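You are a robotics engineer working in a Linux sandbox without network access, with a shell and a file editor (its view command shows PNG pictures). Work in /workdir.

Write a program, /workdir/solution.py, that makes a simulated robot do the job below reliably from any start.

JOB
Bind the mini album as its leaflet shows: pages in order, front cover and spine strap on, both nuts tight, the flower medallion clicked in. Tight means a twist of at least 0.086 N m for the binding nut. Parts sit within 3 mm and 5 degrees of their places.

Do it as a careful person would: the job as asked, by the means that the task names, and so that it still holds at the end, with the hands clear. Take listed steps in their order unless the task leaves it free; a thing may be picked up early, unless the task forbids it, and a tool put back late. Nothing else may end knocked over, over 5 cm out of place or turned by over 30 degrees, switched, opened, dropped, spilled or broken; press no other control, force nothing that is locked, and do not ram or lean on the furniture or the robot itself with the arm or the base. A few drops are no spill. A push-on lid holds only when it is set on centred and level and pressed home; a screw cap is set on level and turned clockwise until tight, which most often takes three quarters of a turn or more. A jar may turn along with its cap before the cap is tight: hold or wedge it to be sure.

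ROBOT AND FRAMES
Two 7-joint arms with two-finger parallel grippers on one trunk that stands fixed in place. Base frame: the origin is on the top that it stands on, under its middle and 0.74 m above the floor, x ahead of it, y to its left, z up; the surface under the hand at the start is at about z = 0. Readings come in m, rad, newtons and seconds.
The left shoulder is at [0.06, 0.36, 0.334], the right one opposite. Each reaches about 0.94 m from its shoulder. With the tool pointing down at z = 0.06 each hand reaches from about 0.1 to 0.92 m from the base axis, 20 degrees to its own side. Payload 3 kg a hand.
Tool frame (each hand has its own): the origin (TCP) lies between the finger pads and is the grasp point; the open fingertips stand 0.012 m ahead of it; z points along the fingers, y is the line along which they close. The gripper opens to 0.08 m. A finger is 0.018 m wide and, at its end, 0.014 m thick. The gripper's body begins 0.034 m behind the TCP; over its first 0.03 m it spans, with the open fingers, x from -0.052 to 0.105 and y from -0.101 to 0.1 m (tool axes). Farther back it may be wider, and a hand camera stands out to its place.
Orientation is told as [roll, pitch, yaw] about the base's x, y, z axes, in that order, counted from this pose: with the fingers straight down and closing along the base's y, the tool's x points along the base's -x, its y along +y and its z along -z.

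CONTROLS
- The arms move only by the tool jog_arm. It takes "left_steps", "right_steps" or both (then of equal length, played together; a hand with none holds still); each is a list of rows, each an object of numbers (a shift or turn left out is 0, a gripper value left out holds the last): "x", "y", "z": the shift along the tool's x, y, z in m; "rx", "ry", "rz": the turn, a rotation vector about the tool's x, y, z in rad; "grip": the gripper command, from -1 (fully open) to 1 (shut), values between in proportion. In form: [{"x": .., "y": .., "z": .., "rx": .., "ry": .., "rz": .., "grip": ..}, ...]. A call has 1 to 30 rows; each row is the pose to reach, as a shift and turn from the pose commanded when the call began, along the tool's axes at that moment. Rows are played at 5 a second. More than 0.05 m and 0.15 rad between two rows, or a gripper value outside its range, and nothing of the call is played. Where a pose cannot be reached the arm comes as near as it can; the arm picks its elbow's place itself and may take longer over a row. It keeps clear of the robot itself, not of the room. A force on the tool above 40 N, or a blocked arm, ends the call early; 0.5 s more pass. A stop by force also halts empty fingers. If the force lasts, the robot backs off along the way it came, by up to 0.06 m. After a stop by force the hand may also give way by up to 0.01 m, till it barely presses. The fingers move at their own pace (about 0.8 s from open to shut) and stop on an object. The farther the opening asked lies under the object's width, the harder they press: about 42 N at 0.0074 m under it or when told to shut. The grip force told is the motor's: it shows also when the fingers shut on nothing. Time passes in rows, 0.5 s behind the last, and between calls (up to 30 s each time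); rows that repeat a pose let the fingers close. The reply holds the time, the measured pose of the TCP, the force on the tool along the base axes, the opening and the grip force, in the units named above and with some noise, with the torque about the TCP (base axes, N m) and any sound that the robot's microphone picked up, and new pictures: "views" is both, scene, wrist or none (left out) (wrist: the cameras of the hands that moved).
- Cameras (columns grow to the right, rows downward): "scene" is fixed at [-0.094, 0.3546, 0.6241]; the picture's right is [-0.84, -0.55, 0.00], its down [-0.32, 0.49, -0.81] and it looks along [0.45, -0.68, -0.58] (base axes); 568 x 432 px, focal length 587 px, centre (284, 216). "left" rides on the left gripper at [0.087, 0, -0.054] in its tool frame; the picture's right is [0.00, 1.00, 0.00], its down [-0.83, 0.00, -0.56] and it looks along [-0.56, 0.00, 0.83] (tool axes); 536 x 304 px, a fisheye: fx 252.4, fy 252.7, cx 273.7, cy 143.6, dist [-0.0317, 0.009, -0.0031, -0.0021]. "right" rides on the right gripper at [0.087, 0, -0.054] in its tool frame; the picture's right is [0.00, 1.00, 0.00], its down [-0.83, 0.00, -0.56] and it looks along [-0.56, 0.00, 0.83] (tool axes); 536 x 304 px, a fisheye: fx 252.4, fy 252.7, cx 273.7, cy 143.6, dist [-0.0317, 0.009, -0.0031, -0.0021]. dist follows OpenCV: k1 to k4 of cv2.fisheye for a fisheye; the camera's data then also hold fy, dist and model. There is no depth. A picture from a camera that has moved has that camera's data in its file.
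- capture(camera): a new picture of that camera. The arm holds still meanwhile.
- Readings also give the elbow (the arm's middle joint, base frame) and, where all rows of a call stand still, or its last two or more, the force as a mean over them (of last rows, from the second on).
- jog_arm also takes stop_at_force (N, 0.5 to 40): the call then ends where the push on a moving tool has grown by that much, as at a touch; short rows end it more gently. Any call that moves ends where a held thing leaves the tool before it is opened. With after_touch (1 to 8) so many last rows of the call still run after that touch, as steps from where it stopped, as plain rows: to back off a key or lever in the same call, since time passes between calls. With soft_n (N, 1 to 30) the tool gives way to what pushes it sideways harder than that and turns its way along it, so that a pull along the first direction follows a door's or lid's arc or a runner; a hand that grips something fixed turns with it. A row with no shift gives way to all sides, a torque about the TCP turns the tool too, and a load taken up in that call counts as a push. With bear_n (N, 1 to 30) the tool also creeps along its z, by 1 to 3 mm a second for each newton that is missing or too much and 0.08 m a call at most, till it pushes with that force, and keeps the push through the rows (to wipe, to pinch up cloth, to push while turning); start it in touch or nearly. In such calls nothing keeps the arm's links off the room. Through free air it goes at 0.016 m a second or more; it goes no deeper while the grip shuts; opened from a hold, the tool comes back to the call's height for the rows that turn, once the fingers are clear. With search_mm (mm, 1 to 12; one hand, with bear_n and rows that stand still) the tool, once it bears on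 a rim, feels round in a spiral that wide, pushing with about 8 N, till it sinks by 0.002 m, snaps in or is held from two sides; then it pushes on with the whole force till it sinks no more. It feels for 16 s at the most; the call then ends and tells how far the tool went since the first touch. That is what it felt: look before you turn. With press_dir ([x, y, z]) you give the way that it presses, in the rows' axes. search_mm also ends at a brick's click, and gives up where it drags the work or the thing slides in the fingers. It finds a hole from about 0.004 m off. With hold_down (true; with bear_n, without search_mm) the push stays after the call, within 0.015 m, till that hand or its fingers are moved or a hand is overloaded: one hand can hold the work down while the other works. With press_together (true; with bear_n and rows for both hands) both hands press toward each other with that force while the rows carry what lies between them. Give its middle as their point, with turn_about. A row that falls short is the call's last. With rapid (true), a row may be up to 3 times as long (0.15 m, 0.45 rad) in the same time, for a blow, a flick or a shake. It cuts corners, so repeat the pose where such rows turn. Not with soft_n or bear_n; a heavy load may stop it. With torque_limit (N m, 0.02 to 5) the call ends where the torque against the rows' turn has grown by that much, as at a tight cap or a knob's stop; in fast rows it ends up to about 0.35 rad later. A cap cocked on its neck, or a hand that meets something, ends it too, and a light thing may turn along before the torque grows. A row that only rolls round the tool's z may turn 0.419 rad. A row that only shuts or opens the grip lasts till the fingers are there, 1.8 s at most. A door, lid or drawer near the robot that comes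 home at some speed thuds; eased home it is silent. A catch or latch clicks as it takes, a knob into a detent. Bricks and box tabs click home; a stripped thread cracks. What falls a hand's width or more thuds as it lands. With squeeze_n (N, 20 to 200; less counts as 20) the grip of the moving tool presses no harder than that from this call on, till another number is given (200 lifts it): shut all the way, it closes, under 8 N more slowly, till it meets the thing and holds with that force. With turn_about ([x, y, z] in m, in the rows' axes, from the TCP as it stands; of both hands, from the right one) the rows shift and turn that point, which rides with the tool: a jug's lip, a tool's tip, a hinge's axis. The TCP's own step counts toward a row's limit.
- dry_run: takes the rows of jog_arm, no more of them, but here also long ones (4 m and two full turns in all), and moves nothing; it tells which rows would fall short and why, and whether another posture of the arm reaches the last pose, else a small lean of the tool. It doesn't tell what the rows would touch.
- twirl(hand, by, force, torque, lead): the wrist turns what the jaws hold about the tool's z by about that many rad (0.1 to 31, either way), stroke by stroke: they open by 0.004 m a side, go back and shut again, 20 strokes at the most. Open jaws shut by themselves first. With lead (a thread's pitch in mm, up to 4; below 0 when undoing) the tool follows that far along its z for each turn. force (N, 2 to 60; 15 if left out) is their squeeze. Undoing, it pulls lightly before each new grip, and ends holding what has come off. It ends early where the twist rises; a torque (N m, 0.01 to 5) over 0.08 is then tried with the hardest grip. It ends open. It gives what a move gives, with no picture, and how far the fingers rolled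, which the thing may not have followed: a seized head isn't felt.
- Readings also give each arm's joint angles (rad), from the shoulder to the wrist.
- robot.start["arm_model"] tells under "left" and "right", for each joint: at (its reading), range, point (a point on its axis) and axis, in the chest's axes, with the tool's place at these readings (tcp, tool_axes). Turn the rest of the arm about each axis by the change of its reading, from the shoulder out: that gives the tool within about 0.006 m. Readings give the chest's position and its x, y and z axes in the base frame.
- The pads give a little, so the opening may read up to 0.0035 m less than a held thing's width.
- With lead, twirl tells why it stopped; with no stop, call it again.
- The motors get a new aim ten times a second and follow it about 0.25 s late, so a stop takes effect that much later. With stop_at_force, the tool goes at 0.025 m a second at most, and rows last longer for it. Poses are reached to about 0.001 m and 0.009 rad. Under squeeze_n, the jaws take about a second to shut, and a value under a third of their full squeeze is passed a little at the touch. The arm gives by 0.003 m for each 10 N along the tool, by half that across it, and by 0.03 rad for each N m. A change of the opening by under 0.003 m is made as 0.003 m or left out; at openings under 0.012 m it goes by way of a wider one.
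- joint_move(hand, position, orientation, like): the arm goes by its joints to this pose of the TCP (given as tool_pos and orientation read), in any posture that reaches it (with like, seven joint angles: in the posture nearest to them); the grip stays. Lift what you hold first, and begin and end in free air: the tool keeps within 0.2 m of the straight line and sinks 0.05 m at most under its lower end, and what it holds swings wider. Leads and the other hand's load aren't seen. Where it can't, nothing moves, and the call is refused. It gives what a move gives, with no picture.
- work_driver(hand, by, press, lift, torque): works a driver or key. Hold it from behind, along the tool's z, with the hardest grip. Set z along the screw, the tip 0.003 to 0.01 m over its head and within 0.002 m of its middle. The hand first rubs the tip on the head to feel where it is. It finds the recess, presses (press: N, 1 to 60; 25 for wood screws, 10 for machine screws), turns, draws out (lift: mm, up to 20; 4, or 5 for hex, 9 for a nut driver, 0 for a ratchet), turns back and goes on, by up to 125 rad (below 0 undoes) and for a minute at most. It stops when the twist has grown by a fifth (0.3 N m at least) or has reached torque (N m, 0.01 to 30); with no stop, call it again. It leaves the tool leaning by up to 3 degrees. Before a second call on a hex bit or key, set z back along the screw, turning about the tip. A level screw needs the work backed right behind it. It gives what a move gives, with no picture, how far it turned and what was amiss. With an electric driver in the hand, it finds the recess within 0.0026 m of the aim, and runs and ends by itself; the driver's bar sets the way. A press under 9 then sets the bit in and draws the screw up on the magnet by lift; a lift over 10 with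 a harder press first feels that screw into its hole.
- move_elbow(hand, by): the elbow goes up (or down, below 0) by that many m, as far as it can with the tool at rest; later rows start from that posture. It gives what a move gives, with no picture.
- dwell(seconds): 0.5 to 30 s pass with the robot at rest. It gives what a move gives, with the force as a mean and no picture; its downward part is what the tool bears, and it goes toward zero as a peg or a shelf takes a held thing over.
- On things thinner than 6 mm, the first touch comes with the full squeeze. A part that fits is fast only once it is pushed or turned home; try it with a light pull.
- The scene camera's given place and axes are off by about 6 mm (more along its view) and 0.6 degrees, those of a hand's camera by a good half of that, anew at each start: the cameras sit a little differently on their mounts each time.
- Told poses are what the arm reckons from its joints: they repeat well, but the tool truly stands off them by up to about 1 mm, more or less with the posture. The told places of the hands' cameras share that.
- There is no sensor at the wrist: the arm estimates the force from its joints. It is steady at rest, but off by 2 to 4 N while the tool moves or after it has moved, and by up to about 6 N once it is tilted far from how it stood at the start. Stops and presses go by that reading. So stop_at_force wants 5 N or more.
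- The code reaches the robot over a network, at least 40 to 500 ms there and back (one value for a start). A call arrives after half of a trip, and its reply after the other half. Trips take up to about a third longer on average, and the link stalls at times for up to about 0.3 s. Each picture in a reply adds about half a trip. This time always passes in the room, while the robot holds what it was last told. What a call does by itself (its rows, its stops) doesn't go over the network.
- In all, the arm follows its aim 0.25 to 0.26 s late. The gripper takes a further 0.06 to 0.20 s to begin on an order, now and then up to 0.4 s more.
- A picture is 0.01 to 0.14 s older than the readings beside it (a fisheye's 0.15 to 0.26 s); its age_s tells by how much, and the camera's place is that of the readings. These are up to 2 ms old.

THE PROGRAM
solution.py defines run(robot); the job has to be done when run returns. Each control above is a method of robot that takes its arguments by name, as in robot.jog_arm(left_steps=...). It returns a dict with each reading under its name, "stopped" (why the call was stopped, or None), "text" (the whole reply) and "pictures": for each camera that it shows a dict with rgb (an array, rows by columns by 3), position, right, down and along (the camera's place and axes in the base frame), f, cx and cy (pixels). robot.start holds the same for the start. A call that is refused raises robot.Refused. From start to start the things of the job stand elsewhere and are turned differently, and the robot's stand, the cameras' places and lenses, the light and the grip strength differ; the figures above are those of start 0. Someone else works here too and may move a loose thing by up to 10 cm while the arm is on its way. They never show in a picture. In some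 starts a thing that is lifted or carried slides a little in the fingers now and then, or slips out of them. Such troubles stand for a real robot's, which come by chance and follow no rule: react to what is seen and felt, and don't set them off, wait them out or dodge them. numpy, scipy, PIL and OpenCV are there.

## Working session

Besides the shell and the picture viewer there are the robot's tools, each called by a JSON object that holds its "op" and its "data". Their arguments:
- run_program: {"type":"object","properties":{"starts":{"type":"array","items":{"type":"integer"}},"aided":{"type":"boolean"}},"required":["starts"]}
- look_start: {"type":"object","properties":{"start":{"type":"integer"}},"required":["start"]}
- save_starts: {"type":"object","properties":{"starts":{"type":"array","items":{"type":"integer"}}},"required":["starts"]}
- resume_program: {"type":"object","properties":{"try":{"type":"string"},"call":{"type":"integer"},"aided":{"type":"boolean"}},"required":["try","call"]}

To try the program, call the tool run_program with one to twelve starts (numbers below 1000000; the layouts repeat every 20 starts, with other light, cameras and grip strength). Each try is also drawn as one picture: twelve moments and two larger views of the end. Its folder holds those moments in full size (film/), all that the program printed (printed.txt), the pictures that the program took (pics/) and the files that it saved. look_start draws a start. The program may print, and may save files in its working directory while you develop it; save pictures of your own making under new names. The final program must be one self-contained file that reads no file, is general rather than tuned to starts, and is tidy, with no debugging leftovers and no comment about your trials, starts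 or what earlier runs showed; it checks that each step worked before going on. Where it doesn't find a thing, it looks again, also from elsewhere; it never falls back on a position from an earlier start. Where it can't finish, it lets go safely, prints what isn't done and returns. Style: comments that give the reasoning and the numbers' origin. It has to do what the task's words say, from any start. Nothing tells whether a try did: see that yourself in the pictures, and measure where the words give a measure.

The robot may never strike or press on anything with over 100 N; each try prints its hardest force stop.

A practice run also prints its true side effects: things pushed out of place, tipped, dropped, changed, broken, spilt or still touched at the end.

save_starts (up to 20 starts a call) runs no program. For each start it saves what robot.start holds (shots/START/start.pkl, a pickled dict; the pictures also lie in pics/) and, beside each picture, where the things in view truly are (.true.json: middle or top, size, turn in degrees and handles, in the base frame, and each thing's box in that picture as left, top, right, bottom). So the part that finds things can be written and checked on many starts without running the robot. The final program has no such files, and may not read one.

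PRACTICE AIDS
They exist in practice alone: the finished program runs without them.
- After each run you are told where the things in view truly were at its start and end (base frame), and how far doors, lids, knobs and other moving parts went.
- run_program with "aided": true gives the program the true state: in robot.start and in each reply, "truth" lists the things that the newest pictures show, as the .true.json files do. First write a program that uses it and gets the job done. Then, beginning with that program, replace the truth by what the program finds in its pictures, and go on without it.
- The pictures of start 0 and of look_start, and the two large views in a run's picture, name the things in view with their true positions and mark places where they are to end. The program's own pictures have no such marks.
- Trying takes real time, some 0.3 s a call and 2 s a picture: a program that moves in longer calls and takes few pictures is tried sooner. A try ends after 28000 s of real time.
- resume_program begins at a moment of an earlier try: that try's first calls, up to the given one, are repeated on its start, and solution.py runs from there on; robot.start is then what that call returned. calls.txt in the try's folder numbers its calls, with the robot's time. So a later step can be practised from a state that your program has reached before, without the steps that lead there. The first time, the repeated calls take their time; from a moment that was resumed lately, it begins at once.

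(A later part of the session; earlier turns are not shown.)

View /workdir/v/a.png

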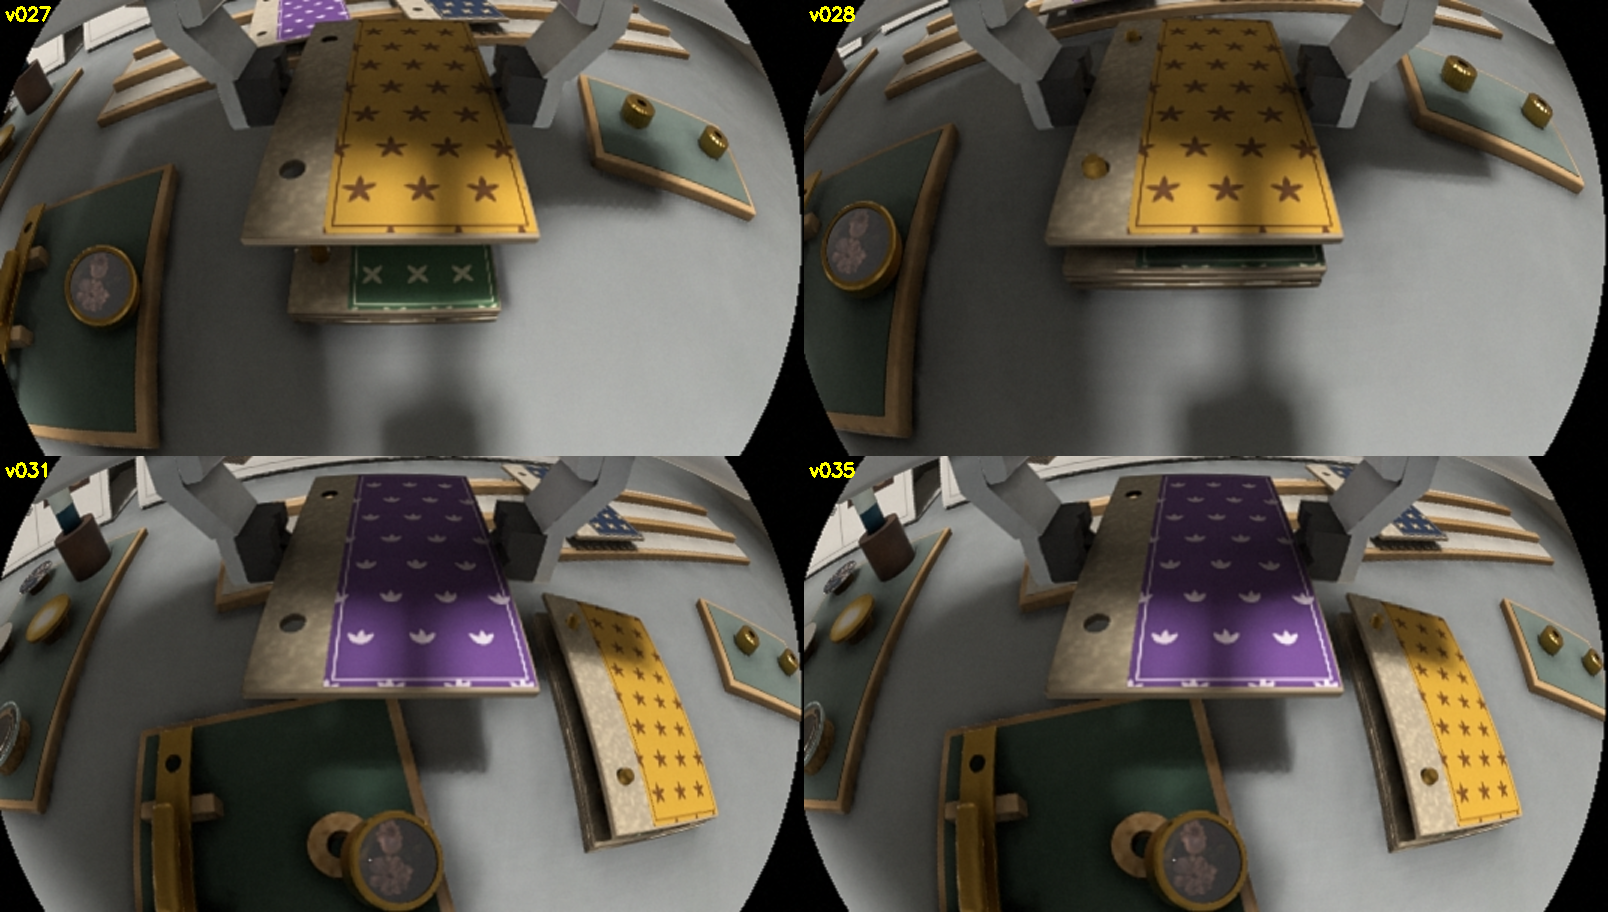

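```bash
cd /workdir && ls && wc -l s/*.py && cat s/a_head.py s/b_view.py
```

```text
__pycache__
dev.py
lay.py
log.txt
mk.sh
mount.pkl
mounts.pkl
pics
res.py
runs
s
shots
solution.py
src
start0
t1.py
t10.py
t11.py
t12.py
t13.py
t14.py
t15.py
t16.py
t17.py
t18.py
t19.py
t2.py
t20.py
t3.py
t4.py
t5.py
t6.py
t7.py
t8.py
t9.py
tools.py
v
   49 s/a_head.py
   49 s/b_view.py
  165 s/c_shapes.py
  150 s/c_tkit.py
  188 s/d_motion.py
   93 s/e_hand.py
  185 s/f_find.py
  204 s/g_job.py
   68 s/y_debug.py
   26 s/z_1.py
   14 s/z_2.py
   18 s/z_3.py
 1209 total
"""Bind the mini album: pages in the leaflet's order, front cover, strap, two nuts, medallion.

Lengths are metres, angles radians, all in the base frame unless said otherwise. A hand's pose is
[x, y, z, yaw, pitch, roll]; at yaw 0 the hand camera rides behind the fingers and looks along +x.
A positive pitch lifts the camera side. A part's pose is a 4 x 4 matrix.
"""
from dataclasses import dataclass
from itertools import takewhile

import cv2
import numpy as np
from scipy.spatial.transform import Rotation

MM = 0.001


class Trouble(Exception):
    """A step did not work out; the text says which."""


def frame(pose):
    """The 4 x 4 matrix of [x, y, z, yaw, pitch, roll]; angles left out are zero."""
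    pose = np.r_[pose, np.zeros(6 - len(pose))]
    matrix = np.eye(4)
    matrix[:3, :3] = Rotation.from_euler("ZYX", pose[3:]).as_matrix()
    matrix[:3, 3] = pose[:3]
    return matrix


def pose_of(matrix):
    return np.r_[matrix[:3, 3], Rotation.from_matrix(matrix[:3, :3]).as_euler("ZYX")]


def apply(matrix, points):
    return np.asarray(points) @ matrix[:3, :3].T + matrix[:3, 3]


def wrap(angle):
    return (angle + np.pi) % (2 * np.pi) - np.pi


def at_height(pose, z):
    return np.r_[pose[:2], z, pose[3:]]


def gap(a, b):
    """Distance of two places as seen from above."""
    return float(np.hypot(a[0] - b[0], a[1] - b[1]))


# ------------------------------------------------------------------------------------ pictures

CAMERA = np.array([-0.087, 0, 0.054])  # its place on the hand, from the robot's data sheet


class View:
    """A picture of a hand camera (fisheye), with the geometry to measure in it."""

    def __init__(self, picture, hand_pose, mount):
        # The camera's place follows from the hand's reading, so that seeing and moving share
        # their errors.
        self.hand = frame(hand_pose)
        self.told = Rotation.from_matrix(np.array([picture["right"], picture["down"], picture["along"]]).T)
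        self.focal = np.array([picture["f"], picture["fy"]])
        self.centre = np.array([picture["cx"], picture["cy"]])
        self.distortion = np.r_[picture["dist"][::-1], 1]
        self.remount(mount)
        # On a logarithmic scale a shadow only adds a constant; the 12 keeps the grain of dark
        # pixels small. The grey top fills most of any picture and gives the colour cast.
        shades = np.log(picture["rgb"].astype(np.float32) + 12)
        tints = (shades - shades.mean(2, keepdims=True))[(picture["rgb"].min(2) > 40)
                                                         & (picture["rgb"].max(2) < 240)][::7]
        cast = np.zeros(3, np.float32)
        for radius in (0.25, 0.15, 0.1, 0.06, 0.06):
            near = np.linalg.norm(tints - cast, axis=1) < radius
            cast = np.median(tints[near], axis=0) if near.any() else cast
        self.shades = shades - cast

    def remount(self, mount):
        """Correct the camera's nominal pose by a shift on the hand and a turn about its own axes."""
        self.place = apply(self.hand, CAMERA + mount[:3])
        self.axes = (self.told * Rotation.from_rotvec(mount[3:])).as_matrix()

    def project(self, points):
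        local = (points - self.place) @ self.axes
        sideways = np.hypot(local[..., 0], local[..., 1]) + 1e-12
        angle = np.arctan2(sideways, local[..., 2])
        scale = angle * np.polyval(self.distortion, np.minimum(angle, 1.3) ** 2) / sideways
        return local[..., :2] * scale[..., None] * self.focal + self.centre

    def sample(self, points):
        """Log colours at a two-dimensional array of points, and which of them are in view."""
        pixels = self.project(points).astype(np.float32)
        height, width = self.shades.shape[:2]
        seen = (pixels > 1).all(-1) & (pixels[..., 0] < width - 2) & (pixels[..., 1] < height - 2)
        seen &= np.linalg.norm((pixels - self.centre) / self.focal, axis=-1) < 0.98  # image circle
        return cv2.remap(self.shades, pixels, None, cv2.INTER_CUBIC, borderMode=cv2.BORDER_REPLICATE), seen
```

```bash
cd /workdir && cat s/c_shapes.py s/c_tkit.py
```

```text
def solve(residuals, spread):
    """Robust least squares. Residuals come in standard deviations; `spread` is how far each
    unknown is expected to be from zero."""
    spread = np.asarray(spread, float)
    x = np.zeros(len(spread))
    for turn in range(8):
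        miss = residuals(x)
        slopes = np.array([residuals(x + d) - miss for d in np.eye(len(x)) * 1e-6]).T / 1e-6
        tolerance = max(2.0, np.median(np.abs(miss)) * 0.7 ** turn * 3)
        weights = 1 / (1 + (miss / tolerance) ** 2)
        normal = slopes.T @ (weights[:, None] * slopes) + np.diag(spread ** -2)
        x -= np.linalg.solve(normal, slopes.T @ (weights * miss) + x / spread ** 2)
    return x


def line(start, end, count, normal, weight=1.0):
    """Edge features (x, y, z, normal x, normal y, weight) along a straight edge, in mm."""
    return [(*(np.add(start, np.subtract(end, start) * t)), 0, *normal, weight)
            for t in (np.arange(count) + 0.5) / count]


def circle(x, y, radius, count, weight=1.0, z=0):
    angles = np.arange(count) * 2 * np.pi / count
    return [(x + radius * c, y + radius * s, z, c, s, weight) for c, s in zip(np.cos(angles), np.sin(angles))]


def outline(x, y, along, across, weight):
    return (line((-x, y), (x, y), along, (0, 1), weight) + line((-x, -y), (x, -y), along, (0, -1), weight)
            + line((x, -y), (x, y), across, (1, 0), weight) + line((-x, -y), (-x, y), across, (-1, 0), weight))


class Shape:
    """What a part shows on its top face: spots (motifs, holes) and edges, in mm from its middle.

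    A spot is (x, y, radius, +1 if lighter than its ground or -1 if darker, weight).
    """

    def __init__(self, spots, edges):
        self.spots = np.array(spots, float).reshape(-1, 5) * [MM, MM, MM, 1, 1]
        self.edges = np.array(edges, float).reshape(-1, 6) * [MM, MM, MM, 1, 1, 1]

    def find_spots(self, view, pose):
        """Where the spots' centres appear, in the part's frame, and which were found."""
        steps = np.linspace(-1.8, 1.8, 25)
        patch = np.dstack([*np.meshgrid(steps, steps), np.zeros((25, 25))]).reshape(-1, 3)
        reach = np.linalg.norm(patch, axis=1)
        centres = np.c_[self.spots[:, :2], np.zeros(len(self.spots))]
        for _ in range(2):
            points = centres[:, None] + patch * self.spots[:, 2, None, None]
            shades, seen = view.sample(apply(pose, points))
            grey = np.exp(shades).mean(2)
            ring = (reach > 1.35) & (reach < 1.8)
            # The ground is a slope, as the hand's own soft shadow often crosses the part.
            terms = np.c_[patch[:, :2], np.ones(len(patch))]
            ground = np.linalg.lstsq(terms[ring], np.log(grey[:, ring]).T, rcond=None)[0].T @ terms.T
            signal = (grey / np.exp(ground) - 1) * self.spots[:, 3, None]
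            peak = np.percentile(signal[:, reach < 1.2], 92, axis=1)
            mass = np.clip(signal - 0.3 * peak[:, None], 0, None) * (reach < 1.4)
            centres = (mass[..., None] * points).sum(1) / (mass.sum(1)[:, None] + 1e-12)
        found = seen.all(1) & (peak > 0.02) & (peak > 1.5 * np.median(np.abs(signal[:, ring]), axis=1))
        return centres, found

    def find_edges(self, view, pose, reach):
        """Where the edges appear, within `reach` along their normals, and which were found."""
        normals = np.c_[self.edges[:, 3:5], np.zeros(len(self.edges))]
        tangents = np.cross([0, 0, 1], normals)
        steps = np.linspace(-1, 1, 41) * (reach + MM)
        points = self.edges[:, None, :3] + normals[:, None] * steps[:, None]
        strips = [view.sample(apply(pose, points + tangents[:, None] * t * MM)) for t in (-0.7, 0, 0.7)]
        colours = np.mean([np.exp(shades) for shades, _ in strips], axis=0)
        slope = np.linalg.norm(np.gradient(colours, axis=1), axis=2) / colours.mean((1, 2))[:, None]
        slope = cv2.GaussianBlur(slope, (0, 1), 0.25 * MM / (steps[1] - steps[0]))
        crest = (slope > np.roll(slope, 1, 1)) & (slope >= np.roll(slope, -1, 1))
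        crest[:, [0, -1]] = False
        merit = slope * crest * np.exp(-(steps / reach) ** 2)
        rows, best = np.arange(len(slope)), merit.argmax(1).clip(1, 39)
        before, top, after = (slope[rows, best + k] for k in (-1, 0, 1))
        shift = steps[best] + (steps[1] - steps[0]) * (after - before) / (4 * top - 2 * before - 2 * after + 1e-12)
        found = strips[1][1].all(1) & crest[rows, best] & (top / (steps[1] - steps[0]) * MM > 0.06)
        return self.edges[:, :3] + normals * shift[:, None], found

    def matches(self, view, pose, reach=1.5 * MM):
        """Each feature found as: model point, its pixel, and the weighted pixel direction in
        which it counts. Also the share of all features that lie where the pose puts them."""
        points, pixels, ways, good = [], [], [], []
        if len(self.spots):
            seen_at, found = self.find_spots(view, pose)
            model = np.c_[self.spots[:, :2], np.zeros(len(found))]
            for way in np.eye(2):
                points.append(model[found])
                pixels.append(view.project(apply(pose, seen_at[found])))
                ways.append(way * self.spots[found, 4:])
            good.append(found & (self.slack(view, pose, model, seen_at) < 1))
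        seen_at, found = self.find_edges(view, pose, reach)
        model, along = self.edges[:, :3], np.c_[-self.edges[:, 4], self.edges[:, 3], 0 * found] * MM
        tangent = view.project(apply(pose, model + along)) - view.project(apply(pose, model))
        across = tangent[:, ::-1] * [1, -1] / np.linalg.norm(tangent, axis=1)[:, None]
        points.append(model[found])
        pixels.append(view.project(apply(pose, seen_at[found])))
        ways.append((across * self.edges[:, 5:])[found])
        good.append(found & (self.slack(view, pose, model, seen_at) < 1))
        return np.vstack(points), np.vstack(pixels), np.vstack(ways), np.concatenate(good).mean()

    @staticmethod
    def slack(view, pose, model, seen_at):
        """Misfit in units of what counts as a match: 0.6 mm or 0.8 pixels, whichever is more."""
        pixels = np.linalg.norm(view.project(apply(pose, model)) - view.project(apply(pose, seen_at)), axis=1)
        return np.minimum(pixels / 0.8, np.linalg.norm(model - seen_at, axis=1) / (0.6 * MM))

    def fit(self, views, pose, spread):
        """The pose that fits the views best, near the given one, and the share that matches.

        `spread` tells how far off the given pose may be: in the part's x, y, z, yaw, pitch, roll.
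        """
        change = np.zeros(6)
        for reach in (3 * MM, 1.5 * MM, MM):
            found = [self.matches(view, pose @ frame(change), reach) for view in views]
            if sum(len(f[0]) for f in found) < 6:
                return pose, 0.0
            change = solve(lambda x: misfit(views, found, pose @ frame(x)), spread)
        pose = pose @ frame(change)
        return pose, min(self.matches(view, pose, MM)[3] for view in views)

    def best_fit(self, views, guesses, spread):
        """The best of the fits from several guesses, as a fit only finds what is within 3 mm."""
        best = guesses[0], 0.0
        for guess in guesses:
            pose, share = self.fit(views, guess, spread)
            if share > best[1] + 0.1:  # the likelier guesses come first
                best = pose, share
            if best[1] > 0.85:
                break
        return best

    def triangulate(self, sightings, spread):
        """The one pose that explains several sightings (view, pose), and its share."""
        views, found = zip(*((view, self.matches(view, pose)) for view, pose in sightings))
        pose = sightings[0][1]
        return self.fit(views, pose @ frame(solve(lambda x: misfit(views, found, pose @ frame(x)), spread)), spread)


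class GlassFace(Shape):
    """A disc of glass in a brass rim: on each ray from its middle, the edge is where the picture
    first turns yellow. That holds even when the disc leans."""

    def find_edges(self, view, pose, reach):
        normals = np.c_[self.edges[:, 3:5], np.zeros(len(self.edges))]
        steps = np.linspace(-9, 7, 49) * MM
        shades, seen = view.sample(apply(pose, self.edges[:, None, :3] + normals[:, None] * steps[:, None]))
        yellow = cv2.GaussianBlur(shades[..., 1] - shades[..., 2], (0, 1), 1.0)
        yellow -= np.median(yellow[:, :8])
        peak = np.minimum(yellow.max(1), 0.5)
        yellow -= 0.5 * peak[:, None]
        rows, first = np.arange(len(yellow)), (yellow > 0).argmax(1)
        before, after = yellow[rows, first - 1], yellow[rows, first]
        shift = steps[first] - (steps[1] - steps[0]) * after / (after - before + 1e-9)
        return self.edges[:, :3] + normals * shift[:, None], seen.all(1) & (peak > 0.2) & (first > 0)


def misfit(views, found, pose):
    """Residuals of matched features; a good one is placed to about 0.25 pixels."""
    return np.concatenate([((view.project(apply(pose, points)) - pixels) * ways).sum(1) / 0.25
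                           for view, (points, pixels, ways, _) in zip(views, found)])


# ----------------------------------------------------------------------------------------- kit
# Sizes and colours were measured on the kit. A card's frame has x along its length and y toward
# its spine; every part's origin lies in the middle of its top face.

POSTS = np.array([[32, 21, 0], [-32, 21, 0]]) * MM  # on the back cover; also the cards' holes
POST_TIP = 0.024
SOCKET = np.array([0, -8, 0]) * MM  # the medallion's hole in the front cover
# Log ratios of red to green and of green to blue, with the grey top as neutral.
TINTS = {"red": (0.76, -0.06), "green": (-0.32, 0.28), "yellow": (0.24, 0.76),
         "purple": (0.32, -0.47), "navy": (-0.11, -0.22)}


def box(x, y0, y1, band=0):
    """Points of a rectangle, in mm; with `band`, of a strip that wide around it instead."""
    grid = np.mgrid[-x - band:x + band + 0.1, y0 - band:y1 + band + 0.1].reshape(2, -1).T
    outside = np.maximum(np.abs(grid[:, 0]) - x, np.maximum(y0 - grid[:, 1], grid[:, 1] - y1))
    return grid[outside > 1.5] if band else grid


def ring(inner, outer):
    grid = np.mgrid[-outer:outer + 0.1:0.5, -outer:outer + 0.1:0.5].reshape(2, -1).T
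    return grid[(np.hypot(*grid.T) >= inner) & (np.hypot(*grid.T) <= outer)]


@dataclass(eq=False)
class Part:
    name: str
    width: float  # between the fingers
    thickness: float
    rest: float  # height of its top where the kit presents it
    seat: float  # and in the finished album
    period: float  # the turn after which it looks the same; 0 if it is round
    shape: Shape  # for measuring it
    template: list  # for finding it: (cue, weight, points in mm)
    least: float  # merit (template score plus share of matched features) that tells it from other things


def card(name, colour, motif, phase, thickness, seat):
    """A page or cover, printed with a staggered 12.5 mm lattice of light (+1) or dark motifs."""
    grid = np.array([(12.5 * row, 6.25 * (row % 2) + 12.5 * column)
                     for row in range(-3, 4) for column in range(-3, 3)]) + phase
    grid = grid[(grid[:, 1] > -23) & (grid[:, 1] < (8 if colour else 19))]
    if colour == "navy":  # no motifs in the medallion's ring
        grid = grid[np.hypot(grid[:, 0], grid[:, 1] + 8) > 21]
    spots = [(x, y, 3.2, motif, 1) for x, y in grid]
    # Edges and holes have depth, which shifts them in a slanted view; they count little.
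    edges = outline(50, 29, 5, 3, 0.03)
    template = [("dots", 0.5 * motif, grid), ("dots", -0.5 * motif, np.r_[grid + [6, 0], grid - [6, 0]])]
    if colour:  # the colour ends at the plain spine; the card waits on rails 0.016 high
        spots += [(x, 21, 2.8, -1, 0.03) for x in (-32, 32)]
        edges += line((-50, 12.5), (50, 12.5), 4, (0, 1), 0.03)
        template += [(colour, 0.7, box(48, -27, 10)), (colour, -0.7, box(50, -29, 12.5, 8))]
    else:
        template += [("pale", 0.6, box(46, -25, 25, 3.5)), ("pale", -0.6, box(50, -29, 29, 6))]
    rest = 0.016 + thickness if colour else seat
    return Part(name, 0.058, thickness, rest, seat, 2 * np.pi, Shape(spots, edges), template, 1.55)


BACK = card("back cover", None, -1, (0.4, 4.0), 0.0027, 0.0027)
CARDS = [  # in the order of the leaflet's steps 2 to 6
    card("red page", "red", 1, (0.55, -0.3), 0.0024, 0.0051),
    card("green page", "green", 1, (-0.9, -0.3), 0.0024, 0.0075),
    card("yellow page", "yellow", -1, (-0.9, -0.3), 0.0024, 0.0099),
    card("purple page", "purple", 1, (0.55, -0.3), 0.0024, 0.0123),
    card("front cover", "navy", 1, (-0.9, -0.3), 0.003, 0.0153)]
FRONT = CARDS[-1]
STRAP = Part("spine strap", 0.013, 0.002, 0.018, 0.0173, np.pi,
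             Shape([(x, 0, 3, -1, 1) for x in (-32, 32)], outline(45, 6.5, 8, 1, 0.3)),
             [("brass", 0.7, box(43, -5, 5)), ("brass", -0.8, box(45, -6.5, 6.5, 6)),
              ("dark", 0.5, np.r_[ring(0, 1.5) + [32, 0], ring(0, 1.5) - [32, 0]])], 1.6)
NUT = Part("binding nut", 0.016, 0.012, 0.020, 0.0293, 0,
           Shape([(0, 0, 2.6, -1, 1)], circle(0, 0, 7.7, 12, 0.2, z=-1)),  # its top is chamfered
           [("brass", 0.7, ring(3.5, 7)), ("brass", -0.8, ring(11, 14)), ("dark", 0.5, ring(0, 1.5))], 1.7)
MEDALLION = Part("flower medallion", 0.026, 0.0106, 0.0236, 0.0236, 0,  # its top is the rim's
                 GlassFace([], circle(0, 0, 10.8, 32)),
                 [("gilt", 0.8, ring(11, 14)), ("gilt", -0.8, ring(0, 7)), ("gilt", -0.2, ring(17, 20)),
                  ("face", 0.6, ring(0, 7)), ("face", -0.4, ring(11.5, 14))], 1.3)


def cues(view, middle, half, z, cell):
    """Maps of what tells parts apart, seen from above on the plane at height z."""
    xs, ys = (np.arange(m - h, m + h, cell) for m, h in zip(middle, half))
    points = np.dstack([*np.meshgrid(xs, ys, indexing="ij"), np.full((len(xs), len(ys)), z)])
    shades, seen = view.sample(points)

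    def blur(image, size):
        return cv2.GaussianBlur(image, (0, 0), size * MM / cell)

    def ramp(value, span):
        return np.clip(value / span, 0, 1)

    light, tint = shades.mean(2), -np.diff(shades, axis=2)
    red, yellow = tint[..., 0], tint[..., 1]
    smooth, dots = blur(tint, 2), blur(light, 1.5) - blur(light, 4.5)
    maps = {name: np.exp(-((smooth - colour) ** 2).sum(2) / (0.45 * np.hypot(*colour)) ** 2)
            for name, colour in TINTS.items()}
    maps["dots"] = np.clip(dots / (2.5 * blur(np.abs(dots), 10) + 0.01), -1, 1)
    maps["pale"] = ramp(light - blur(light, 25) + yellow, 0.25)
    # Brass is yellow, or white where it mirrors a lamp.
    glare = ramp(light - blur(light, 12) - 0.1, 0.15) * ramp(0.2 - np.abs(red), 0.1)
    maps["brass"] = np.maximum(ramp(yellow - 0.22, 0.25) * (red > -0.05), glare)
    maps["gilt"] = ramp(yellow - 0.1, 0.4)
    maps["dark"] = np.clip((blur(light, 3.5) - blur(light, 1)) / 0.2, -1, 1)
    maps["face"] = ramp(red - np.abs(yellow - 0.05) + 0.1, 0.15)  # pink flowers on grey
    return points, {name: (image * seen).astype(np.float32) for name, image in maps.items()}


def sweep(view, part, middle, half, z):
    """Level poses at which the part's template suits the picture: (score, pose), best first."""
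    cell = 2 if part.width > 0.03 else 1  # mm
    points, maps = cues(view, middle, half, z, cell * MM)
    size = int(max(np.abs(spots).max() for _, _, spots in part.template) * 1.2 / cell) + 2
    peaks = []
    for yaw in np.arange(0, max(part.period, 0.01), 0.04 * cell):
        kernels = {cue: np.zeros((2 * size + 1, 2 * size + 1), np.float32) for cue, _, _ in part.template}
        for cue, weight, spots in part.template:
            cells = np.round(spots @ frame([0, 0, 0, yaw])[:2, :2].T / cell).astype(int) + size
            np.add.at(kernels[cue], tuple(cells.T), weight / len(spots))
        score = sum(cv2.filter2D(maps[cue], -1, kernel, borderType=cv2.BORDER_CONSTANT)
                    for cue, kernel in kernels.items())
        tops = np.argwhere((score == cv2.dilate(score, np.ones((5, 5)))) & (score > part.least - 1))
        peaks += [(score[i, j], np.r_[points[i, j], yaw]) for i, j in tops]
    kept = []
    for score, pose in sorted(peaks, key=lambda peak: -peak[0])[:300]:
        if all(gap(pose, other) > 8 * MM or abs(wrap(pose[3] - other[3])) > 0.4 for _, other in kept):
            kept.append((score, pose))
    return [(score, frame(pose)) for score, pose in kept[:4] if score > kept[0][0] - 0.4]


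def posts_stand(view, pose):
    """Whether the back cover's posts are on the side where this pose puts them."""
    def contrast(feet):
        shafts = apply(pose, feet[:, None] + np.outer(np.linspace(0.003, 0.019, 9), [0, 0, 1]))
        shades = view.sample(shafts)[0]
        return np.mean(shades[..., 0] - 2 * shades[..., 2])  # darker and yellower than the card
    return contrast(POSTS) > contrast(-POSTS)


def locate(view, part, middle, half, z):
    """Where the part may lie within `half` of `middle`: (merit, pose), best first."""
    # Only a card is large enough to show its height in one picture, and the medallion its tilt.
    rise, tilt = (0.004, 0.05) if part.width > 0.03 else (1e-5, 0.3 if part is MEDALLION else 1e-5)
    spread = [0.005, 0.005, rise, 0.1 if part.period else 1e-5, tilt, tilt]
    found = []
    for score, guess in sweep(view, part, middle, half, z):
        pose, share = part.shape.fit([view], guess, spread)
        if share > 0.4 and score + share > part.least and (part is not BACK or posts_stand(view, pose)):
            found.append((score + share, pose))
    return sorted(found, key=lambda lead: -lead[0])
```

```bash
cd /workdir && cat s/d_motion.py s/e_hand.py
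```

```text
# ---------------------------------------------------------------------------------------- arms

TOOL_AXES = np.diag([-1.0, 1.0, -1.0])  # the tool's axes at yaw = pitch = roll = 0
CARRY_Z = 0.065  # a held part clears the tallest kit part (0.035) and has little way to fall
HIGH_Z = 0.17  # fingertips clear the glue brush (0.122) of the kit next door
TIPS = 0.012  # the fingertips stand this far ahead of the TCP
TOUCH = 8  # N; the force reading is off by up to 4 N in motion
# Lowest corners of the camera and of the gripper's body, from the robot's data sheet.
BODY = np.array([[-0.105, 0, 0.042], [-0.05, 0.05, 0.04], [-0.05, -0.05, 0.04],
                 [0, 0.1, 0.034], [0, -0.1, 0.034], [0.052, 0, 0.034]])


class Arm:
    """One arm: its kinematics, routes that the robot has checked, and moves to given poses."""

    def __init__(self, robot, side):
        self.robot, self.side, self.reading = robot, side, robot.start
        model = robot.start["arm_model"][side]
        chest = np.array(robot.start["chest position"])
        self.zero, self.limits = np.array(model["at"]), np.array(model["range"])
        self.axes, self.pivots = np.array(model["axis"]), np.array(model["point"]) + chest
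        self.tcp, self.tool = np.array(model["tcp"]) + chest, np.array(model["tool_axes"]).T
        self.base = self.pivots[0, :2]
        self.row = None  # frame of the leftmost card on the rails, once it has been seen
        self.pose = self.unwind(self.measured())  # the commanded pose, which rows start from

    def read(self, name):
        return self.reading[f"{self.side}_{name}"]

    def measured(self):
        return np.r_[self.read("tool_pos"), self.read("orientation")[::-1]]

    def wrist_roll(self, pose):
        """Joint 7 for this pose, with the elbow upright and the tool about vertical."""
        away = pose[:2] - self.base
        return self.axes[0, 2] * (np.arctan2(away[1], away[0]) - pose[3])

    def unwind(self, pose):
        """The same pose with the one yaw, of those a full turn apart, that suits joint 7."""
        pose = np.array(pose, float)
        off = self.wrist_roll(pose) - self.limits[6].mean()
        pose[3] += self.axes[0, 2] * (off - wrap(off))
        return pose

    def chain(self, joints):
        """TCP, tool axes, and each joint's axis and pivot at these joint angles."""
        turns = Rotation.from_rotvec(self.axes * (joints - self.zero)[:, None]).as_matrix()
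        turn, shift, axes, pivots = np.eye(3), np.zeros(3), [], []
        for axis, pivot, own in zip(self.axes, self.pivots, turns):
            axes.append(turn @ axis)
            pivots.append(turn @ pivot + shift)
            shift, turn = turn @ (pivot - own @ pivot) + shift, turn @ own
        return turn @ self.tcp + shift, turn @ self.tool, np.array(axes), np.array(pivots)

    def at_ease(self, pose):
        """Whether the pose is reached with the elbow upright and no joint near its end.

        Near a joint's end the controller swings the elbow out, blind to the room.
        """
        roll = self.wrist_roll(pose)
        joints = np.array([roll + self.axes[0, 2] * pose[3], 0.3, 0, 2.0, 0, 1.0, roll])
        wanted, free = frame(pose)[:3, :3] @ TOOL_AXES, [0, 1, 3, 4, 5, 6]
        for _ in range(25):
            tcp, tool, axes, pivots = self.chain(joints)
            miss = np.r_[pose[:3] - tcp, Rotation.from_matrix(wanted @ tool.T).as_rotvec()]
            if np.linalg.norm(miss) < 2 * MM:
                room = np.minimum(joints - self.limits[:, 0], self.limits[:, 1] - joints)
                return room.min() > 0.05 and room[6] > 0.25 and joints[3] > 0.55
            jacobian = np.c_[np.cross(axes, tcp - pivots), axes].T[:, free]
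            step = np.linalg.solve(jacobian.T @ jacobian + 1e-4 * np.eye(6), jacobian.T @ miss)
            joints[free] += step * min(1, 0.5 / np.abs(step).max())
        return False

    def has_room(self, pose):
        """Whether the hand keeps clear of the robot's mast and bases and of the tall things."""
        body, wrist = apply(frame(pose), BODY), apply(frame(pose), [0, 0, 0.27])
        other = self.base * [1, -1]
        if gap(wrist, other) < 0.21 or gap(pose, (0, 0)) < 0.11:
            return False
        # The radii are those at which the robot refuses a move, plus 5 mm.
        for centre, radius in (((0, 0), 0.04), (self.base, 0.115), (other, 0.115)):
            if pose[2] < HIGH_Z and min(gap(point, centre) for point in body) < radius:
                return False
        if self.row is None:
            return True
        # The leaflet leans away from 0.074 beyond the cards' middles, by 27 degrees. The glue
        # brush stands from 0.1 left of the row.
        x, y, _ = apply(np.linalg.inv(self.row), body).T
        z = body[:, 2]
        return bool(np.all((x < 0.06 + 0.5 * z) & ((y < 0.085) | (x < 0.003) | (z > 0.135))))

    def can(self, *poses):
        return all(self.has_room(pose) and self.at_ease(self.unwind(pose)) for pose in poses)

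    def rows(self, poses):
        """Rows for jog_arm; a turn keeps growing beyond half a turn instead of flipping."""
        axes = frame(self.pose)[:3, :3] @ TOOL_AXES
        rows, last = [], np.zeros(3)
        for pose in poses:
            turn = Rotation.from_matrix(axes.T @ frame(pose)[:3, :3] @ TOOL_AXES).as_rotvec()
            other = turn * (1 - 2 * np.pi / max(np.linalg.norm(turn), 1e-9))
            last = min(turn, other, key=lambda t: np.linalg.norm(t - last))
            values = np.r_[axes.T @ (pose[:3] - self.pose[:3]), last]
            rows.append(dict(zip(("x", "y", "z", "rx", "ry", "rz"), map(float, values))))
        return rows

    def clear(self, poses):
        """The robot's own word on whether it can follow these poses without meeting itself."""
        try:
            reply = self.robot.dry_run(**{self.side + "_steps": self.rows(poses)})
        except self.robot.Refused:
            return False
        return "fall short" not in reply["text"]

    def ways(self, start, goal):
        """Ways from pose to pose: up, across and down; they differ in where the hand turns."""
        z = max(CARRY_Z, min(max(start[2], goal[2]), HIGH_Z))
        a, b = at_height(start, max(start[2], z)), at_height(goal, max(goal[2], z))
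        radius = min(0.33, gap(a, self.base), gap(b, self.base))
        # The hand is 0.2 m wide, so it turns on the half of the way that is farther from the
        # leaflets, which stand beyond the pages.
        late = a[0] > b[0]
        for begin, end, bulge in ((0.5, 1, 0), (0.25, 0.75, 0), (0.5, 0.75, 0.06), (0.25, 0.5, 0.06)):
            if not late:
                begin, end = 1 - end, 1 - begin
            way = [a]
            for part in (0.25, 0.5, 0.75, 1):
                place = a[:3] + part * (b[:3] - a[:3])
                room = max(0, 0.27 - place[0])  # bulge away from the mast, never up to the pages
                place[0] += min(bulge, room) * (part < 1)
                away = place[:2] - self.base
                place[:2] = self.base + away * max(1, radius / np.linalg.norm(away))
                turned = np.clip((part - begin) / (end - begin), 0, 1)
                way.append(np.r_[place, a[3:] + turned * (b[3:] - a[3:])])
            yield way + [goal]

    def route(self, *goals):
        """A checked list of poses that visits the goals in turn, or None."""
        goals = [self.unwind(goal) for goal in goals]
        if not self.can(*goals):
            return None
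        path = [self.pose]
        for goal in goals:
            way = next((w for w in self.ways(path[-1], goal)
                        if self.can(*w[1:]) and self.clear(path[1:] + w)), None)
            if way is None:
                return None
            path += way
        return path[1:]

    def jog(self, poses, grips=None, **options):
        """Play up to 30 poses; returns whether the last one was commanded without a stop."""
        rows = self.rows(poses)
        for row, opening in zip(rows, grips or []):
            if opening is not None:
                row["grip"] = float(np.clip(1 - 2 * opening / 0.08, -1, 1))
        self.reading = self.robot.jog_arm(**{self.side + "_steps": rows}, **options)
        # A press may leave the tool some millimetres short of its aim, but never sideways.
        done = not self.reading["stopped"] and gap(self.measured(), poses[-1]) < 6 * MM
        done = done and abs(self.measured()[2] - poses[-1][2]) < 15 * MM
        if done:
            self.pose = np.array(poses[-1], float)
        else:
            self.pose = self.unwind(self.measured())
        return done

    def move(self, *goals, step=0.04, opening=None, **options):
        """Straight moves through the goals, in rows of at most `step` and 0.13 rad."""
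        poses, last = [], self.pose
        for goal in goals:
            change = np.array(goal) - last
            count = int(np.ceil(max(np.linalg.norm(change[:3]) / step, np.linalg.norm(change[3:]) / 0.13)))
            poses += [last + change * (i + 1) / count for i in range(count)]
            last = np.array(goal, float)
        poses.append(last)
        return all(self.jog(poses[i:i + 30], [opening], **options) for i in range(0, len(poses), 30))

    def travel(self, goal, opening=None):
        """Go to a pose by a checked route; returns whether the hand got there."""
        path = self.route(goal)
        return path is not None and self.move(*path, opening=opening)

    def park(self):
        """Out of the other arm's way: high up, straight ahead of the own shoulder."""
        home = np.r_[0.40, self.base[1], 0.50, 0, 0, 0]
        return np.linalg.norm(self.pose - home) < 0.01 or self.travel(home)



class Hand(Arm):
    """An arm with its camera and gripper."""

    def __init__(self, robot, side):
        super().__init__(robot, side)
        self.mount = np.zeros(6)  # the camera's error on its mount; see calibrate
        self.load = None  # the part in the fingers
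        self.held = None  # and its pose in the hand's frame

    def look(self):
        # A picture is up to 0.26 s old, so the arm has to be at rest for a moment first.
        self.reading = self.robot.dwell(seconds=0.5)
        return View(self.robot.capture(camera=self.side)["pictures"][self.side], self.measured(), self.mount)

    def calibrate(self, sightings):
        """Find the mount at which each card stays in one place, level and at its known height.

        `sightings` maps a card to a list of (view, pose).
        """
        cards = [(frame(np.r_[pose_of(seen[0][1])[:2], part.rest, pose_of(seen[0][1])[3]]),
                  [view for view, _ in seen], [part.shape.matches(view, pose) for view, pose in seen])
                 for part, seen in sightings.items()]
        views = {view for _, seen_in, _ in cards for view in seen_in}

        def residuals(x):
            for view in views:
                view.remount(x[:6])
            return np.concatenate([misfit(seen_in, found, pose @ frame(change))
                                   for (pose, seen_in, found), change in zip(cards, x[6:].reshape(-1, 4))])

        # The data sheet puts the mount's error at some 4 mm and 6 mrad.
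        self.mount = solve(residuals, [0.004] * 3 + [0.006] * 3 + [0.02, 0.02, 0.0001, 0.1] * len(cards))[:6]

    def approach(self, goal, *lifts):
        """Come down in steps to the last of these heights over the goal.

        Joint friction leaves the hand up to 0.7 mm off, much the same while it keeps moving one
        way, so each step makes up for the error of the one before.
        """
        bias = np.zeros(6)
        for lift in lifts:
            aim = self.unwind(at_height(goal, goal[2] + lift))
            if not self.move(aim - bias, step=0.015, stop_at_force=TOUCH):
                raise Trouble("the hand met something on its way down")
            bias += wrap(self.measured() - aim)
        return self.unwind(goal) - bias

    def rise(self, z=CARRY_Z):
        if self.pose[2] < z:
            self.move(at_height(self.pose, min(z, self.pose[2] + 0.012)), step=0.004)
            self.move(at_height(self.pose, z), step=0.02)

    def shut(self, squeeze):
        """Close the fingers; returns their opening."""
        self.jog([self.pose] * 4, [0], squeeze_n=squeeze)
        return self.read("opening")

    def open(self, width):
        self.jog([self.pose] * 2, [width])
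        self.load = None

    def grips(self, part):
        """Whether the opening suits this part; the pads give by 1 to 3.5 mm."""
        return abs(self.read("opening") + MM - part.width) < 0.003

    def see_load(self, view, on_support=False):
        """Measure the part in the fingers anew; returns its pose.

        The camera tells a small part's direction well and its distance poorly. While the part
        still rests on its support the height is known; later it can only have slid down or tipped.
        """
        part = self.load
        if not self.grips(part):
            raise Trouble(f"the {part.name} has slipped out of the fingers")
        last = view.hand @ self.held
        if part in CARDS:
            spread = [0.005, 0.002, 0.004, 0.05, 0.1, 0.02]
            moves = [(z, tip) for tip in (0, 0.07, -0.07, 0.16, -0.16, 0.3, -0.3) for z in (0, -0.003, 0.003)]
        elif on_support:
            spread, moves = [0.002, 0.002, 0.0001, 0.05, 0.003, 0.003], [(0, 0)]
        else:
            spread = [0.0002, 0.0002, 0.003, 0.005, 0.05 if part is STRAP else 0.003, 0.003]
            moves = [(0, 0), (-0.003, 0), (0.003, 0)] + [(0, 0.15), (0, -0.15)] * (part is STRAP)
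        pose, share = part.shape.best_fit([view], [last @ frame([0, 0, z, 0, tip]) for z, tip in moves], spread)
        if share < 0.4:
            return last
        change = pose_of(np.linalg.inv(last) @ pose)
        if part not in CARDS and not on_support:  # keep only what stands out of the noise
            change *= [0, 0, 1, 0, abs(change[4]) > 0.08, 0]
        self.held = self.held @ frame(change)
        return pose
```

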